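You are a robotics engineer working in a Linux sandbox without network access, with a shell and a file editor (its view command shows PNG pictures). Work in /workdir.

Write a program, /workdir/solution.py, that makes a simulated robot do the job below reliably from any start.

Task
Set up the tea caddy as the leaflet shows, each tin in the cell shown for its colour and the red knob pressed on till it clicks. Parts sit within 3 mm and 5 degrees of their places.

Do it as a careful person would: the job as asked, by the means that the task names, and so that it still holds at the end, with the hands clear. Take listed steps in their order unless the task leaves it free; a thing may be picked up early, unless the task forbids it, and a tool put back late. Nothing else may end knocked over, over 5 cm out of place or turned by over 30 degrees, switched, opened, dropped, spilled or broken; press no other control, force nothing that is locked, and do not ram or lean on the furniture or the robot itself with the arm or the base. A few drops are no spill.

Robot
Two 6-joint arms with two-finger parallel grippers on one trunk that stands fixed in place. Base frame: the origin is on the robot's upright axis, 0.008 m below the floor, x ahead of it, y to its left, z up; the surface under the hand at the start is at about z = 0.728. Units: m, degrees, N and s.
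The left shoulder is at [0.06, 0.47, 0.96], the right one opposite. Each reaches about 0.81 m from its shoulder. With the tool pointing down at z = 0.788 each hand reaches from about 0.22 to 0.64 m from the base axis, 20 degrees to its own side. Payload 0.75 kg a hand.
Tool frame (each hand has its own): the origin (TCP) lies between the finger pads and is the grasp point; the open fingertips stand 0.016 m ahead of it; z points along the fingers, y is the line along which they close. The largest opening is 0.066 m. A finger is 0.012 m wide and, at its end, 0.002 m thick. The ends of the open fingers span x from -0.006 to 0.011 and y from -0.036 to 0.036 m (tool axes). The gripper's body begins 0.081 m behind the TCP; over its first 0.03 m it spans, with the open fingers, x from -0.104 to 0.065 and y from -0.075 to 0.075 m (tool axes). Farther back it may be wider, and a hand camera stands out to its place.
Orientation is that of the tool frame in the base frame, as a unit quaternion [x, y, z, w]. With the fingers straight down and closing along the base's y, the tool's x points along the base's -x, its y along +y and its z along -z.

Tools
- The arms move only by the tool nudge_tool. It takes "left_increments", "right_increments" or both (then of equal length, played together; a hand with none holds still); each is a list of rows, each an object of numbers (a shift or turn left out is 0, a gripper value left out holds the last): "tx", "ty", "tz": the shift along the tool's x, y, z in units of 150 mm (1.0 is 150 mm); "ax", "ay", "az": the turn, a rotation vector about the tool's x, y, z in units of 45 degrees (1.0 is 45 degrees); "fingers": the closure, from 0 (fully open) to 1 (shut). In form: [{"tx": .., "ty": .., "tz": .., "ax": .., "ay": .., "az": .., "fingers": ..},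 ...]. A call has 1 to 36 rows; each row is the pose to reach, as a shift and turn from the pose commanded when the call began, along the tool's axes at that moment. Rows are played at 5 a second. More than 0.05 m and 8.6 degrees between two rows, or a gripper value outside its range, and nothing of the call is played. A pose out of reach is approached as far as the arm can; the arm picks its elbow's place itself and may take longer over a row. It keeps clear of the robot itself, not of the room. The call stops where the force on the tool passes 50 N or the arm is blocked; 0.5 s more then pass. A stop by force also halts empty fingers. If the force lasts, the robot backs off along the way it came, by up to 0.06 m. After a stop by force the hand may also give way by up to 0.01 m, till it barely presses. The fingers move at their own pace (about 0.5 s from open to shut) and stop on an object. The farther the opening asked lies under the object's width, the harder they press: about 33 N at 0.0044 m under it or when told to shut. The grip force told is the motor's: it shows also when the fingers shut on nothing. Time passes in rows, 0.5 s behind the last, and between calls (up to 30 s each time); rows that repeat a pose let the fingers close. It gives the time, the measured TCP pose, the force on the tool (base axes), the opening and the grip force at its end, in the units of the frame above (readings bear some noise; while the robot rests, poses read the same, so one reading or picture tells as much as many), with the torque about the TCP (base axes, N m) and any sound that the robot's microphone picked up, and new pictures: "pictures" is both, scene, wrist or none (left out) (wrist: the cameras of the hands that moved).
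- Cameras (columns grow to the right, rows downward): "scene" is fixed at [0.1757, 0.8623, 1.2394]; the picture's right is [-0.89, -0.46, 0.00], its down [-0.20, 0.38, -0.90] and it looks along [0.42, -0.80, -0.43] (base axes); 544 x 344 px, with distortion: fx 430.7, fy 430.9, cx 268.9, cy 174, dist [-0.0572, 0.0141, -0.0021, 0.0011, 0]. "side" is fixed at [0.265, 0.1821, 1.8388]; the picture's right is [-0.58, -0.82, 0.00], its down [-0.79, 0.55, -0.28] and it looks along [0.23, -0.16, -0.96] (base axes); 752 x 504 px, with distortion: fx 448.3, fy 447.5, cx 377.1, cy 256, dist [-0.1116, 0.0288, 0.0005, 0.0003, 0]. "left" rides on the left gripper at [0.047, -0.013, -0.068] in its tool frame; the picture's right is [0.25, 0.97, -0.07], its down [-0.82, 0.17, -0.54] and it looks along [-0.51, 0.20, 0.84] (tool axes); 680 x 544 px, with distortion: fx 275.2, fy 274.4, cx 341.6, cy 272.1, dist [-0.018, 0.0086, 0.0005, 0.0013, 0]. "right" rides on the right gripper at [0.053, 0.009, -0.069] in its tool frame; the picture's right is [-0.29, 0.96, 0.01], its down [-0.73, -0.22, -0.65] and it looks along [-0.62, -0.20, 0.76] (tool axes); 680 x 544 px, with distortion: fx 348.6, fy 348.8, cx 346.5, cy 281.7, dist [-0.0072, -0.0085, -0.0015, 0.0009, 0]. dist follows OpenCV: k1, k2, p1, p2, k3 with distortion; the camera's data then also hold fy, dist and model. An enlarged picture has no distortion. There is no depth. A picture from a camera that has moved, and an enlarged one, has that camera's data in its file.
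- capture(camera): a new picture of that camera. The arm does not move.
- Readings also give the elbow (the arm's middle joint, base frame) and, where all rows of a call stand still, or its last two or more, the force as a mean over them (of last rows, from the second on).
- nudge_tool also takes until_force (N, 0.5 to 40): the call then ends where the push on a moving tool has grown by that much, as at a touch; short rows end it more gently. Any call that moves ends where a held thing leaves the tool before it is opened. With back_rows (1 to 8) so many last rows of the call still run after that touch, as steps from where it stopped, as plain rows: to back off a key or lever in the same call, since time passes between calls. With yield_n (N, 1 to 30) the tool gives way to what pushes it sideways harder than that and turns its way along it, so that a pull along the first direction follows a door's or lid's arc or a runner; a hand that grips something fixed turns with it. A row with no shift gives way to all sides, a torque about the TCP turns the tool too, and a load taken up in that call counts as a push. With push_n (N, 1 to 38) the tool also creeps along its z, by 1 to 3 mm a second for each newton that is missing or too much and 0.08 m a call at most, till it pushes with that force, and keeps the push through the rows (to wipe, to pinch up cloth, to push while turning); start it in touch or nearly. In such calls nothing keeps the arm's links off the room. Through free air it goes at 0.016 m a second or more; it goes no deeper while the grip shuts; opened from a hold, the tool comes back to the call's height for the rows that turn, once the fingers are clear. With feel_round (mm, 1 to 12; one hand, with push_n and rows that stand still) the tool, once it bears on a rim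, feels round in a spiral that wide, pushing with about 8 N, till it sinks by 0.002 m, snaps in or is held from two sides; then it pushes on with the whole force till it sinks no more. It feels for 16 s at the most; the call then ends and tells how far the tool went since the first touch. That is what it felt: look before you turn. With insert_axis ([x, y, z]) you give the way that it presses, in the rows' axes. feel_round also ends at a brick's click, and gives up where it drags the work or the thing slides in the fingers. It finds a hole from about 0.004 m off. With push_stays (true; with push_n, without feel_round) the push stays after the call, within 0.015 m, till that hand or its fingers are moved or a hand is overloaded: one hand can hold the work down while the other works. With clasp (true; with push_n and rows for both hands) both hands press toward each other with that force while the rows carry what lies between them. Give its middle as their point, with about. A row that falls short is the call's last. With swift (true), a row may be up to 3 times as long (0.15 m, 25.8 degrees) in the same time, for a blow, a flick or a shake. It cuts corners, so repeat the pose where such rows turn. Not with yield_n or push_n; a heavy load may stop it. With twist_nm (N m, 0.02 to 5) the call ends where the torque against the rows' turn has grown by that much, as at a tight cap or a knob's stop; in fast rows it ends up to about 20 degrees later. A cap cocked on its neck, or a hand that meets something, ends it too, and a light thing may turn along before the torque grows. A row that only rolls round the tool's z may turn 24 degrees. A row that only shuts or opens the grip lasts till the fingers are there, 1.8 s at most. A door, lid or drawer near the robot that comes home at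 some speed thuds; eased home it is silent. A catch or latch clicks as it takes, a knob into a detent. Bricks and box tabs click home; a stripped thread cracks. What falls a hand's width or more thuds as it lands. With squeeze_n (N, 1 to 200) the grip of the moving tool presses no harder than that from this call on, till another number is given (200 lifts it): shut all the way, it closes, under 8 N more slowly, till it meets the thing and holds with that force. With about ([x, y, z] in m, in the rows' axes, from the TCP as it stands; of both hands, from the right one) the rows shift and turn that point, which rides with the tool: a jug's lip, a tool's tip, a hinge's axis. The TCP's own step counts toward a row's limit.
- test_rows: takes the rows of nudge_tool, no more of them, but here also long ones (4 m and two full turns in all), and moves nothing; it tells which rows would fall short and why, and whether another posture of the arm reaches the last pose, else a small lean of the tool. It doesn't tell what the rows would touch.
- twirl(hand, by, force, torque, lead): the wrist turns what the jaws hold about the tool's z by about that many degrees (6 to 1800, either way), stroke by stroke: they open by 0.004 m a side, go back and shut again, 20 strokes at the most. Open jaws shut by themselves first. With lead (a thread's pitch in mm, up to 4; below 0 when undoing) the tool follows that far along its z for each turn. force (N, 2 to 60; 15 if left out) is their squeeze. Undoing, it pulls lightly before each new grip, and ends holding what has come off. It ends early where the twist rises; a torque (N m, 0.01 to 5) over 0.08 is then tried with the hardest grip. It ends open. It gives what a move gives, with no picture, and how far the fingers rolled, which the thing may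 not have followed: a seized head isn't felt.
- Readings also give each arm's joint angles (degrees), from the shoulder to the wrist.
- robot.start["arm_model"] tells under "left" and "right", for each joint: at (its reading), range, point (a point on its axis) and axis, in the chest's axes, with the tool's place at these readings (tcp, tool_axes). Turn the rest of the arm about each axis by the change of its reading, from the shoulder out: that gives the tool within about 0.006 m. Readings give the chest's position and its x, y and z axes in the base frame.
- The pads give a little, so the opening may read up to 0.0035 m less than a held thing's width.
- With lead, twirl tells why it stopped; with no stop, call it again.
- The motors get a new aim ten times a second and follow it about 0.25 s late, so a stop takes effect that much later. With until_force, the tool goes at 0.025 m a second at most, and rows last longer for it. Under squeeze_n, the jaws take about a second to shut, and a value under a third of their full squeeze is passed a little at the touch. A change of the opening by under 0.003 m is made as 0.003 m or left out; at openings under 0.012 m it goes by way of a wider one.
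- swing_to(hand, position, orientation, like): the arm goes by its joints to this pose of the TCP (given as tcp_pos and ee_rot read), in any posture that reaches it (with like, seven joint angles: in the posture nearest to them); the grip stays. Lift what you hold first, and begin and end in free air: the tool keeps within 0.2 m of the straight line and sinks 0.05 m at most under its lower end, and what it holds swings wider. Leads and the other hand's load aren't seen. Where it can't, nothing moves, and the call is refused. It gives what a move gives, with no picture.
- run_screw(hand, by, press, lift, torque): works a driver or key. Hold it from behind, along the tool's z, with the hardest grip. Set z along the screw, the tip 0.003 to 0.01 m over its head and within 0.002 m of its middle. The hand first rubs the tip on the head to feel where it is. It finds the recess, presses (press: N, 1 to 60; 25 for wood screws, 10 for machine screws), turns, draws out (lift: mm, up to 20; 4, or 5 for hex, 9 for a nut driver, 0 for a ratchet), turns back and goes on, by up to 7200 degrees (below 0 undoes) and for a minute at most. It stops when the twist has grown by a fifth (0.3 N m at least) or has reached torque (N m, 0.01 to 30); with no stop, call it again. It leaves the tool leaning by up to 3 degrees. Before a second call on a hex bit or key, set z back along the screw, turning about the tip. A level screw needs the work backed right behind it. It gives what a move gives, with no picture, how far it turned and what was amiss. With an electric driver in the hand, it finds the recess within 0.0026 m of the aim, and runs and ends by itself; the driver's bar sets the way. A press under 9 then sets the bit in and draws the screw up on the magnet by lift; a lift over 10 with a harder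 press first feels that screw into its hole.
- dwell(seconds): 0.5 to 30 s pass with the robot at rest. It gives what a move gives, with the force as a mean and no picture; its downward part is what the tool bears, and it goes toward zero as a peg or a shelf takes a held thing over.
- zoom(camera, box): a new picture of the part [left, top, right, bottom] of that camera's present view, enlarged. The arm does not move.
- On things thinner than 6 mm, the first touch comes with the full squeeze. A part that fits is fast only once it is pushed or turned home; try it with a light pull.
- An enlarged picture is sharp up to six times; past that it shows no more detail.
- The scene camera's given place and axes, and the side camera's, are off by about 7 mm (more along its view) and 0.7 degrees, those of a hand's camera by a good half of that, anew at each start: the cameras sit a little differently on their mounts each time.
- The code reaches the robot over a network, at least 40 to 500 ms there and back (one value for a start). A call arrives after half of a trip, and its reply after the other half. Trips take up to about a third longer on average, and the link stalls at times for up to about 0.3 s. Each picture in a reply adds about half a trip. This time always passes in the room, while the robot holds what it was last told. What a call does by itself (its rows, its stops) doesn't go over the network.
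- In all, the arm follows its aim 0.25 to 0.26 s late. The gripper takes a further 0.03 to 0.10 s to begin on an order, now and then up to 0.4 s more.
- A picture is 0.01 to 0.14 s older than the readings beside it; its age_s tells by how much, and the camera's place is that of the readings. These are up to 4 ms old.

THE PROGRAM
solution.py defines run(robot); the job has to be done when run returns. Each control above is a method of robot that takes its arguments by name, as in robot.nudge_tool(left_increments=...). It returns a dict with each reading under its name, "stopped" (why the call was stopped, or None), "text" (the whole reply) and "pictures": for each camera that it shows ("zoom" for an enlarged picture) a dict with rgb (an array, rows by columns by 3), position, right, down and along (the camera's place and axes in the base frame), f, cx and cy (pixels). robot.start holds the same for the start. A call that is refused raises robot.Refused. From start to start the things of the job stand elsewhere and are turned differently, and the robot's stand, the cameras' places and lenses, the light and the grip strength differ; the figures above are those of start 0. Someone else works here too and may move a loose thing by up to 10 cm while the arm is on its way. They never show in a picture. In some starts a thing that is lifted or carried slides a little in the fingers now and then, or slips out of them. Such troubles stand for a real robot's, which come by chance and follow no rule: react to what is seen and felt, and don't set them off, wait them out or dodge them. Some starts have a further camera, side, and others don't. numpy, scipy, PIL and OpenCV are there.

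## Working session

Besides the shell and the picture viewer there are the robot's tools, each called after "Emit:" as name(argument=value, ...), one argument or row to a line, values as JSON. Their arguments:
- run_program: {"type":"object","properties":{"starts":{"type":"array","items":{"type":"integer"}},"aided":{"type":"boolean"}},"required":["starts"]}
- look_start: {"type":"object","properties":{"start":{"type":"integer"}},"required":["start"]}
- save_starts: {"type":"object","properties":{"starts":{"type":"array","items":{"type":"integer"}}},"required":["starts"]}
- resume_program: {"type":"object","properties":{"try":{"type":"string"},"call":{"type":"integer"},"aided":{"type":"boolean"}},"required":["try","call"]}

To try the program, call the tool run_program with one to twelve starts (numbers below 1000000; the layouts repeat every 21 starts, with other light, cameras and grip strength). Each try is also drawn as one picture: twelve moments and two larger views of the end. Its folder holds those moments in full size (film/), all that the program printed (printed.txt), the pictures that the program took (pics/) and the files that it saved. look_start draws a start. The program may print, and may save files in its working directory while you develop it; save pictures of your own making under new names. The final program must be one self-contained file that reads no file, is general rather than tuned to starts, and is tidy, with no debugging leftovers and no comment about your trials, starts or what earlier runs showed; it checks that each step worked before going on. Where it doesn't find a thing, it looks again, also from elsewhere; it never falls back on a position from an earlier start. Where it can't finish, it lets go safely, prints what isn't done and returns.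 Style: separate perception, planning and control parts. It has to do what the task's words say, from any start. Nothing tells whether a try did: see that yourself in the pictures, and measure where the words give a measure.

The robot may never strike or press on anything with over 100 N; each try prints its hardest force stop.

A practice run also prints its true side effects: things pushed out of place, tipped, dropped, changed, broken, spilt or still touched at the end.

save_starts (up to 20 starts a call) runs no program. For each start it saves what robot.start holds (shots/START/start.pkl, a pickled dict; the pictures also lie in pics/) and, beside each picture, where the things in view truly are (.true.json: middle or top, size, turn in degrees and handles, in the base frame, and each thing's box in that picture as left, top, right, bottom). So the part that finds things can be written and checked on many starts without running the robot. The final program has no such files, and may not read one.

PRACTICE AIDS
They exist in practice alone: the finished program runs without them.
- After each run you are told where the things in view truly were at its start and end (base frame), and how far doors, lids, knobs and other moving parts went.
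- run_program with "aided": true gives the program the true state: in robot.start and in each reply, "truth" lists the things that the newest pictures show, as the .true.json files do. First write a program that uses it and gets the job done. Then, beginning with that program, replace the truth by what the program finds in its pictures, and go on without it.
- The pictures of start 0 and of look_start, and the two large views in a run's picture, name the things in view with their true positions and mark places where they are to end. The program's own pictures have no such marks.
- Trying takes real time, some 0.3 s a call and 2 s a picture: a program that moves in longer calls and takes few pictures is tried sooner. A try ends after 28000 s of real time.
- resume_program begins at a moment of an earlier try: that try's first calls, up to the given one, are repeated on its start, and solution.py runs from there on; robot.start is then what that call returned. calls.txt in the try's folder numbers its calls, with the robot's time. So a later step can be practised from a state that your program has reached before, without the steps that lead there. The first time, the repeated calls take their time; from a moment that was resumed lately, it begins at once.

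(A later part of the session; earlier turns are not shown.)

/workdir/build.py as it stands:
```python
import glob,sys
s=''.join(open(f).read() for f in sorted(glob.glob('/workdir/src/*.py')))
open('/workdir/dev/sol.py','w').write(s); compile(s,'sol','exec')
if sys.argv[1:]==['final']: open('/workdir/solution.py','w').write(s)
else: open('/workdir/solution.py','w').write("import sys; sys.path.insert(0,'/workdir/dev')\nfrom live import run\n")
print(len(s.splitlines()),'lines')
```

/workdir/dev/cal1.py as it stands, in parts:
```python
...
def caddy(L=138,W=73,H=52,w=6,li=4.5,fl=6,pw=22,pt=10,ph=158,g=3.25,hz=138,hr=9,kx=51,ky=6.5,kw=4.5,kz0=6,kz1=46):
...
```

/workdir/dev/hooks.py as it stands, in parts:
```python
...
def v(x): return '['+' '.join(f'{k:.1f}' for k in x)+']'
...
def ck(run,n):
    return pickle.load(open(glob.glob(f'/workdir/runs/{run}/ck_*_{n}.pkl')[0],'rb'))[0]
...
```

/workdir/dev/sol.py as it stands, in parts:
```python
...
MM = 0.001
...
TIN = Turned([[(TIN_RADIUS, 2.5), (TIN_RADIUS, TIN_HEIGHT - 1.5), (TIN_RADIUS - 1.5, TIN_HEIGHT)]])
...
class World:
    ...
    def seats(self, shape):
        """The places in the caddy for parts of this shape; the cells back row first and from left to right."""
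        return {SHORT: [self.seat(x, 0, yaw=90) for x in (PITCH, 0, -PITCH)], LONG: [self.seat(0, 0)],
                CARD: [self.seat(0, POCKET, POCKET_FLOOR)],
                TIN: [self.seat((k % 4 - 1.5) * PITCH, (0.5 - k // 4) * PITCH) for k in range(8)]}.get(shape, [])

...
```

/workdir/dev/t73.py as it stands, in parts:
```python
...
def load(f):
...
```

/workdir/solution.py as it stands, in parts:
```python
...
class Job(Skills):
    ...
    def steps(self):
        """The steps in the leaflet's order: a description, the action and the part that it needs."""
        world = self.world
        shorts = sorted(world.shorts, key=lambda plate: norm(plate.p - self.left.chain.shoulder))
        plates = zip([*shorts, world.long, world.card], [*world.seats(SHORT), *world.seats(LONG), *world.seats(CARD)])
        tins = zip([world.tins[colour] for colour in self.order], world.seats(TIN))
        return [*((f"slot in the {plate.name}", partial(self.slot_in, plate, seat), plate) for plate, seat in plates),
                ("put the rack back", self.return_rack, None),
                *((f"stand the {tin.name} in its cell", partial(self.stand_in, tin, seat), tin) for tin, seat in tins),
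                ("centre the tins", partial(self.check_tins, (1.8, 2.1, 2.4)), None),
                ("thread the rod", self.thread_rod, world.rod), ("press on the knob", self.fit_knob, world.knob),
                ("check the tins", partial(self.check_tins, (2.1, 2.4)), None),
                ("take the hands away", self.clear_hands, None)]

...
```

View /workdir/v/end065.png

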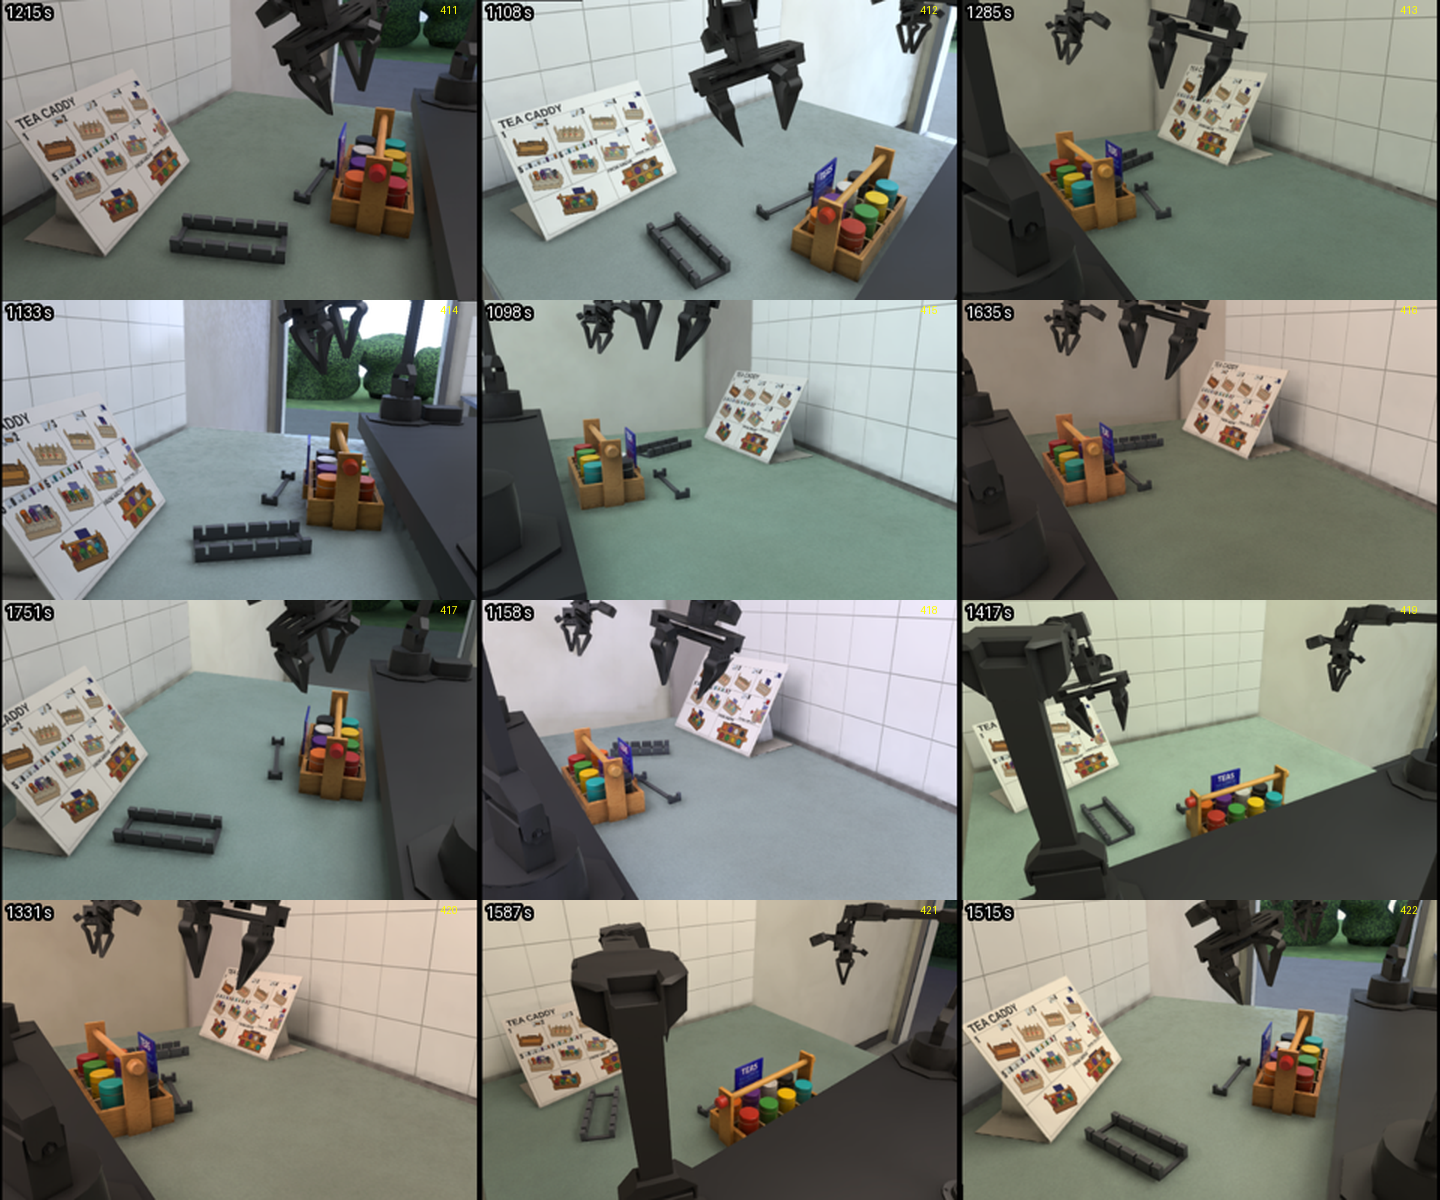

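```bash
cd /workdir; cut -c1-260 dev/hooks.py | sed -n 1,75p; grep -n "def track" -A34 src/g_tracking.py | head -70; grep -n "def leave_seated" -A22 src/j_skills.py; grep -n "def watch" -A18 src/j_skills.py; sed -n 8,22p src/j_skills.py
```

```text
import sys,pickle,glob,time,traceback,functools
import sol; from truthy import *
sys.path.insert(0,'/workdir'); from mont import mont
np.set_printoptions(suppress=True,linewidth=200,precision=1)
_l=open('/workdir/dev/lib.py').read(); exec(_l[_l.index('def draw'):])
class G: forces=[]; n=0; t=0; log=None; truth=None; pics=True; dump=False; job=None
def log(*a): print(f'{G.n} {G.t:.0f}s',*a,file=G.log,flush=True)
def v(x): return '['+' '.join(f'{k:.1f}' for k in x)+']'
U=spreads(1,1)
class Proxy:
    def __init__(s,r): s.r=r; s.start=r.start; s.Refused=r.Refused
    def __getattr__(s,k):
        if k.startswith('__'): raise AttributeError(k)
        def f(**kw):
            G.n+=1; r=getattr(s.r,k)(**kw); G.t=r.get('time',G.t)
            if r.get('truth'): G.truth=r['truth']
            odd=[l for l in r.get('text','').split('\n') if l and not l.startswith(('left_','right_','time','chest','truth')) and 'allow a turn' not in l]
            if odd and k in('nudge_tool','swing_to','dwell'): log('!!',str(odd)[:300],r.get('left_tcp_pos'),r.get('right_tcp_pos'))
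            return r
        return f
    def __reduce__(s): return (int,())
def wrapm(cls,name,after=None,before=None):
    f=getattr(cls,name)
    @functools.wraps(f)
    def g(self,*a,**k):
        c=before(self,*a,**k) if before else None
        r=f(self,*a,**k)
        if after: after(self,r,c,*a,**k)
        return r
    setattr(cls,name,g)
def a_play(rig,r,c,aims,widths=None,**k):
    who=[f.name for f in traceback.extract_stack()[:-2] if f.name not in('g','follow')][-1]
    for a in aims: log('   .',who,a.name[0],len(aims[a]),v(a.tool.p/MM),'over',v((a.chain.forward(a.aim)-a.chain.forward(a.neutral(a.q)))[:3,3]/MM),'w',round(a.width/MM,1),'F',v(rig.reply[a.name+'_force']))
wrapm(Rig,'play',a_play)
def a_settle(rig,r,n,arm,goal,within=0,points=PINCH,*a,**k): log('  settle',G.n-n,v(np.reshape(apply(arm.tool.T,points)-apply(goal,points),(-1,3)).mean(0)/MM),v(difference(goal,arm.tool.T)[3:]/DEG))
wrapm(Rig,'settle',a_settle,lambda *a,**k:G.n)
def a_feed(rig,r,n,arm,goal,way,point=PINCH,*a,**k): log('  feed',G.n-n,v((apply(arm.tool.T,point)-apply(goal,point))/MM))
wrapm(Rig,'feed',a_feed,lambda *a,**k:G.n)
def a_fit(eyes,fit,c,views,loose,*a,**k):
    who=[f.name for f in traceback.extract_stack()[:-2] if f.name not in('g','track')][-1]
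    log('  fit',who,*[f'| {f.name} {"%d %.2f"%fit.support(f) if f in loose else ""} {v(difference(s,f.local)/U)}' for f,s in zip(fit.frames,fit.starts)])
    if G.dump or G.pics and min(fit.support(b)[1] for b in loose)<.4 and who!='find_in_hand': pickle.dump((views,list(loose),eyes.world),open(f'dump_{G.n:04d}.pkl','wb'))
    if G.pics: mont([draw(x,fit) for x in views],min(len(views),3),f'fit_{G.n:04d}.jpg')
wrapm(Eyes,'fit',a_fit)
def announce(name):
    def before(job,*a,**k): log(name.upper(),*[x.name for x in a if hasattr(x,'name')])
    wrapm(Job,name,None,before)
def checkpoint(job,step):
    pickle.dump((job,step,G.n),open(f'ck_{G.t:.1f}_{G.n}.pkl','wb')); log('CHECKPOINT',step)
def begin(robot):
    G.log=open('log.txt','w'); P=Proxy(robot); step=0
    if type(robot).__name__=='Mock': G.job=robot.job; G.job.rig.robot=P; G.n=0; return P,G.job,1
    if robot.start.get('time',1)>0:
        for f in sorted(glob.glob(f'/workdir/runs/*/ck_{robot.start["time"]:.1f}_*.pkl'))[::-1]:
            job,step,G.n=pickle.load(open(f,'rb'))
            if norm(np.subtract(job.rig.reply['left_tcp_pos'],robot.start['left_tcp_pos']))<.002: break
        [a.__dict__.setdefault('taken',None) for a in job.arms]; job.rig.robot=job.eyes.robot=P; job.world.trunk.shape=TRUNK
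        for b in job.world.things:
            b.shape={'caddy':CADDY,'knob':KNOB,'rod':ROD,'card':CARD,'short divider':SHORT,'long divider':LONG,'rack':RACK,"rod's rest":REST}.get(b.name,TIN)
    else: job=Job(P)
    G.job=job; return P,job,step

import copyreg
_S={id(getattr(sol,n)):n for n in 'CADDY KNOB ROD CARD SHORT LONG RACK REST TIN TRUNK'.split()}
def _shape(n): return getattr(sol,n)
def _red(s): return (_shape,(_S[id(s)],)) if id(s) in _S else object.__reduce_ex__(s,2)
for _c in(Blocks,Turned): copyreg.pickle(_c,_red)
def ck(run,n):
    return pickle.load(open(glob.glob(f'/workdir/runs/{run}/ck_*_{n}.pkl')[0],'rb'))[0]
def tr(f,*a):
    try: r=f(*a); return getattr(r,'cost',r is not None)
    except Trouble as e: return str(e)
49:    def track(self, views, loose, optional=(), least=0.4):
50-        """Update the loose bodies from the views; all but the optional ones have to show."""
51-        def trial(wider):
52-            fit = self.fit(views, {body: wider * spread for body, spread in loose.items()})
53-            fit.undo()
54-            return fit, np.array([fit.confidence(body) for body in needed] + [1])
55-
56-        needed, expected = [body for body in loose if body not in optional], {body: body.local for body in loose}
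57-        best, shares = trial(1)
58-        if shares.min() <= 0.7:
59-            fit, wide = trial(3)
60-            better = shares.min() < least or wide.sum() > shares.sum() + 0.1 or fit.evidence() > 1.15 * best.evidence()
61-            if better and wide.min() >= least:
62-                best, shares = fit, wide
63-        if shares.min() < least:
64-            raise Unseen(needed[shares.argmin()])
65-        best.redo()
66-        for arm in self.arms:
67-            arm.adopt_trim()
68-        for body, local in expected.items():
69-            vertices = body.shape.vertices
70-            if body.parent and np.abs(apply(local, vertices) - apply(body.local, vertices)).max() > 2 * MM:
71-                self.prefer(views, body, local, 0.25 * loose[body])
72-
73-    def evidence_for(self, views, part, local, spread, rounds=(1, 0.4)):
74-        """How well the part fits the views from this pose on, and the pose that it ends in."""
75-        before, part.local = part.local, local
76-        fit = Fit([(view, part) for view in views], [*self.world.known, self.world.trunk], {part: spread(part)}, rounds)
77-        found, part.local = part.local, before
78-        return fit.evidence(), found
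79-
80-    def prefer(self, views, part, local, spread):
81-        """A wide search may end on a neighbouring edge; take this other pose if it fits the views better."""
82-        options = [self.evidence_for(views, part, start, lambda _: spread) for start in (part.local, local)]
83-        part.local = max(options, key=lambda option: option[0])[1]
100:    def watch(self, arm, points, distance=0.24, elevation=35, crowd=(), ignore=(), along=None, away_from=()):
101-        """Put the arm's camera where it sees the points, and not near any of the places away_from."""
102-        poses = (T for T in self.planner.viewpoints(arm, points, distance, elevation, crowd, ignore, along)
103-                 if all(norm((T @ arm.chain.mount)[:3, 3] - eye) > 0.13 for eye in away_from))
104-        for T in itertools.islice(poses, 12):
105-            if self.planner.route(arm, T, OPENING) is not None:
106-                self.travel(arm, T, OPENING)
107-                return True
108-        return False
109-
110-    def review(self, suspect, unseen):
111-        """Look at all that is near a thing's last place from several sides, and search for what has gone."""
112-        world, views = self.world, []
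113-        spot = np.array([*suspect.middle[:2], world.table])
114-        points = spot + corners((-0.05, -0.05, 0.09), (0.05, 0.05, 0.12))
115-        free = sorted((arm for arm in self.arms if not arm.held), key=lambda arm: norm(arm.chain.shoulder - spot))
116-        for reach, least, arm in zip((0.17, 0.3, 0.5), (FAIRLY, FAIRLY, FAINTLY), itertools.cycle(free)):
117-            self.stand_back(self.rig.other(arm))
118-            for _ in range(3):
STANDING = spreads((3, 3, 1), (0.3, 0.3, 1))
STANDING_ROUND = spreads((3, 3, 1), (0.3, 0.3, 0))
LYING_ROUND = spreads(3, (1, 1, 0))
FLAT = spreads((3, 0.5, 3), (0.4, 1.5, 0.3))
TUMBLED = spreads(2.5, 1.5)
SLOTTED = spreads((2.5, 1.5, 1.5), (1.5, 0.5, 1))
IN_HAND = spreads((2, 0.4, 2), (1.2, 2.5, 1))
SEATED = spreads((0.8, 0.6, 2.5), (0.5, 1.5, 0.4))
IN_CELL = spreads((2, 2, 0.5), (0.2, 0.2, 0))
THREADED = spreads((0.4, 0.4, 3), (0.08, 0.08, 0))
PUSHED = spreads((2, 2, 0.2), (0.02, 0.02, 0.8))


def resting_spread(part):
    if isinstance(part.shape, Turned):
```

```bash
cd /workdir && f=$(ls shots/*/pics/*.true.json | head -1); head -c 700 $f; echo; ls runs/065_start421/pics | grep -v json | wc -l; ls runs/065_start421/pics | grep -v json | tail -12; tail -25 runs/065_start421/calls.txt | tr '\n' ';'
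```

```text
{"time_s": 0.0, "things": [{"name": "tea caddy", "centre": [0.593, -0.031, 0.812], "size": [0.314, 0.167, 0.167], "yaw": -86.0, "tilt": 0, "foot_top_z": [0.728, 0.895], "box": [114, 284, 372, 430]}, {"name": "short divider", "centre": [0.392, 0.352, 0.76], "size": [0.14, 0.005, 0.047], "yaw": -93.0, "tilt": 0, "foot_top_z": [0.737, 0.784], "box": [477, 250, 571, 282]}, {"name": "short divider", "centre": [0.435, 0.35, 0.76], "size": [0.14, 0.005, 0.047], "yaw": -93.0, "tilt": 0, "foot_top_z": [0.737, 0.784], "box": [495, 278, 554, 304]}, {"name": "short divider", "centre": [0.477, 0.348, 0.76], "size": [0.14, 0.005, 0.047], "yaw": -93.0, "tilt": 0, "foot_top_z": [0.737, 0.784]}, {"name": "lo
319
949_right.png
952_left.png
953_zoom.png
960_left.png
967_left.png
968_right.png
969_zoom.png
971_left.png
972_right.png
973_zoom.png
975_right.png
982_left.png
925 1543.8 s nudge_tool;926 1545.1 s nudge_tool;927 1546.3 s nudge_tool;928 1547.5 s nudge_tool;929 1548.8 s nudge_tool;930 1550.0 s nudge_tool;931 1551.5 s nudge_tool;932 1552.7 s nudge_tool;933 1554.0 s nudge_tool;934 1555.3 s nudge_tool;935 1556.5 s nudge_tool;936 1557.8 s nudge_tool;937 1559.6 s nudge_tool;938 1561.0 s nudge_tool;939 1562.0 s swing_to;940 1564.5 s nudge_tool;941 1566.5 s nudge_tool;942 1569.8 s nudge_tool;943 1573.5 s nudge_tool;944 1573.8 s capture;945 1574.3 s zoom;946 1574.8 s capture;947 1575.3 s zoom;948 1581.5 s nudge_tool;949 1586.8 s nudge_tool;
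```

```bash
cd /workdir; cmp solution.py bak/solution_065.py && echo final-in-place; for r in 063_start410 064_start398 063_start404; do grep -a "CHECKPOINT" runs/$r/log.txt | tail -3; grep -a "fit check_tins" runs/$r/log.txt | tail -2 | cut -c1-900; ls runs/$r | grep -a "^ck_" | sort -t_ -k3 -n | tail -2; tail -18 runs/$r/calls.txt | tr '\n' ';'; echo; done
```

```text
final-in-place
885 1303s CHECKPOINT 17
955 1415s CHECKPOINT 18
962 1428s CHECKPOINT 19
ck_1415.2_955.pkl
ck_1428.0_962.pkl
951 1409.2 s nudge_tool;952 1410.0 s swing_to;953 1412.3 s nudge_tool;954 1414.1 s nudge_tool;955 1415.2 s dwell;956 1418.7 s nudge_tool;957 1424.9 s nudge_tool;958 1425.0 s capture;959 1425.2 s zoom;960 1425.4 s capture;961 1425.6 s zoom;962 1428.0 s dwell;963 1433.2 s nudge_tool;964 1436.1 s nudge_tool;965 1436.2 s capture;966 1436.4 s capture;967 1436.6 s capture;968 1436.8 s capture;
888 1318s CHECKPOINT 17
961 1430s CHECKPOINT 18
996 1482s CHECKPOINT 19
ck_1429.8_961.pkl
ck_1481.6_996.pkl
985 1466.7 s nudge_tool;986 1466.8 s capture;987 1467.0 s capture;988 1467.2 s zoom;989 1474.4 s nudge_tool;990 1476.1 s nudge_tool;991 1478.9 s nudge_tool;992 1479.0 s capture;993 1479.2 s zoom;994 1479.3 s capture;995 1479.5 s zoom;996 1481.6 s dwell;997 1484.2 s nudge_tool;998 1487.5 s nudge_tool;999 1487.6 s capture;1000 1487.7 s capture;1001 1487.9 s capture;1002 1488.0 s capture;
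773 1174s CHECKPOINT 17
842 1286s CHECKPOINT 18
849 1296s CHECKPOINT 19
ck_1286.5_842.pkl
ck_1296.1_849.pkl
838 1280.5 s nudge_tool;839 1281.3 s swing_to;840 1283.6 s nudge_tool;841 1285.4 s nudge_tool;842 1286.5 s dwell;843 1289.6 s nudge_tool;844 1292.9 s nudge_tool;845 1293.0 s capture;846 1293.2 s zoom;847 1293.4 s capture;848 1293.6 s zoom;849 1296.1 s dwell;850 1301.2 s nudge_tool;851 1306.0 s nudge_tool;852 1306.2 s capture;853 1306.3 s capture;854 1306.5 s capture;855 1306.7 s capture;
```

```bash
cd /workdir && cat > dev/t120.py <<'E'
from hooks import *
for run,a,b in(('063_start410',955,962),('063_start404',842,849)):
    A,B=ck(run,a),ck(run,b)
    for c,cell in zip(A.order,A.world.seats(TIN)):
        print(run,c,v((A.world.tins[c].local-cell)[:2,3]/MM),'->',v((B.world.tins[c].local-cell)[:2,3]/MM))
    print('scale',A.world.caddy.scale)
E
cd dev && python3 t120.py; cd ..; grep -a "  fit " runs/063_start410/log.txt | tail -1 | cut -c1-900; python3 - <<'E'
import json,glob
for f in glob.glob('/workdir/shots/*/pics/*.true.json'):
    s=int(f.split('/')[3])
    if s%21 in(11,5,1):
        for t in json.load(open(f))['things']:
            if t['name']=='tea caddy': print(s,s%21,t['size'])
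E
```

```text
063_start410 orange [-0.4 0.1] -> [-0.7 -0.4]
063_start410 purple [-0.1 -0.3] -> [0.4 -0.6]
063_start410 white [-0.4 -0.4] -> [0.5 -0.9]
063_start410 black [-0.6 0.9] -> [1.1 -0.0]
063_start410 red [0.2 0.5] -> [-0.1 0.2]
063_start410 green [-0.4 0.2] -> [-0.1 0.1]
063_start410 yellow [0.8 0.6] -> [1.5 0.5]
063_start410 teal [1.0 0.5] -> [2.6 0.2]
scale 1.0525636580212792
063_start404 orange [-0.1 0.8] -> [-1.1 0.9]
063_start404 purple [-0.9 -0.2] -> [-0.3 -0.2]
063_start404 white [0.2 0.3] -> [0.9 0.4]
063_start404 black [-0.1 -0.4] -> [2.0 -0.5]
063_start404 red [0.2 1.1] -> [-0.6 0.9]
063_start404 green [1.2 0.3] -> [1.8 -0.0]
063_start404 yellow [-1.2 -0.8] -> [-0.7 -1.1]
063_start404 teal [0.1 0.6] -> [2.5 0.1]
scale 1.0016885879628994
961 1425s   fit trial | caddy 1571 0.80 [0.3 -0.7 0.1 -0.0 0.0 0.2] | orange tin 126 0.81 [-0.5 -0.0 0.2 -0.0 -0.0 0.0] | purple tin 133 0.80 [0.6 0.3 0.3 0.0 -0.0 0.0] | white tin 148 0.84 [-0.9 -0.2 0.3 0.0 0.0 0.0] | black tin 139 0.75 [-1.9 -0.6 0.3 0.0 -0.0 -0.0] | red tin 68 0.90 [0.2 -0.4 -0.0 0.0 0.0 0.0] | green tin 104 0.83 [-0.2 -0.3 0.3 0.0 0.0 -0.0] | yellow tin 107 0.78 [-0.5 -0.4 0.3 0.0 -0.0 0.0] | teal tin 78 0.83 [0.9 -1.3 0.0 0.0 0.0 -0.0] | hand  [-0.4 -0.1 1.6 0.1 0.2 0.3] | hand  [-0.9 -0.3 1.6 -0.1 -0.1 -0.2]
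64 1 [0.314, 0.166, 0.167]
64 1 [0.314, 0.166, 0.167]
64 1 [0.314, 0.166, 0.167]
64 1 [0.314, 0.166, 0.167]
5 5 [0.296, 0.157, 0.158]
5 5 [0.296, 0.157, 0.158]
5 5 [0.296, 0.157, 0.158]
5 5 [0.296, 0.157, 0.158]
26 5 [0.296, 0.157, 0.158]
26 5 [0.296, 0.157, 0.158]
26 5 [0.296, 0.157, 0.158]
26 5 [0.296, 0.157, 0.158]
11 11 [0.312, 0.166, 0.166]
11 11 [0.312, 0.166, 0.166]
11 11 [0.312, 0.166, 0.166]
11 11 [0.312, 0.166, 0.166]
22 1 [0.314, 0.166, 0.167]
22 1 [0.314, 0.166, 0.167]
22 1 [0.314, 0.166, 0.167]
22 1 [0.314, 0.166, 0.167]
43 1 [0.314, 0.166, 0.167]
43 1 [0.314, 0.166, 0.167]
43 1 [0.314, 0.166, 0.167]
43 1 [0.314, 0.166, 0.167]
47 5 [0.296, 0.157, 0.158]
47 5 [0.296, 0.157, 0.158]
47 5 [0.296, 0.157, 0.158]
47 5 [0.296, 0.157, 0.158]
1 1 [0.314, 0.166, 0.167]
1 1 [0.314, 0.166, 0.167]
1 1 [0.314, 0.166, 0.167]
1 1 [0.314, 0.166, 0.167]
```

```bash
cd /workdir && PYTHONPATH=. python3 - <<'E'
from dev.ed import *
sub('k_job','partial(self.check_tins, (1.8, 2.1, 2.4))','partial(self.check_tins, (1.5, 1.8, 2.1))')
E
python3 build.py final; python3 -m py_compile solution.py; awk 'length>120' solution.py | wc -l; cp solution.py bak/solution_066.py; rm -rf bak/24; cp -r src bak/24; diff bak/solution_065.py solution.py
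```

```text
3172 lines
0
3086c3086
<                 ("centre the tins", partial(self.check_tins, (1.8, 2.1, 2.4)), None),
---
>                 ("centre the tins", partial(self.check_tins, (1.5, 1.8, 2.1)), None),
```

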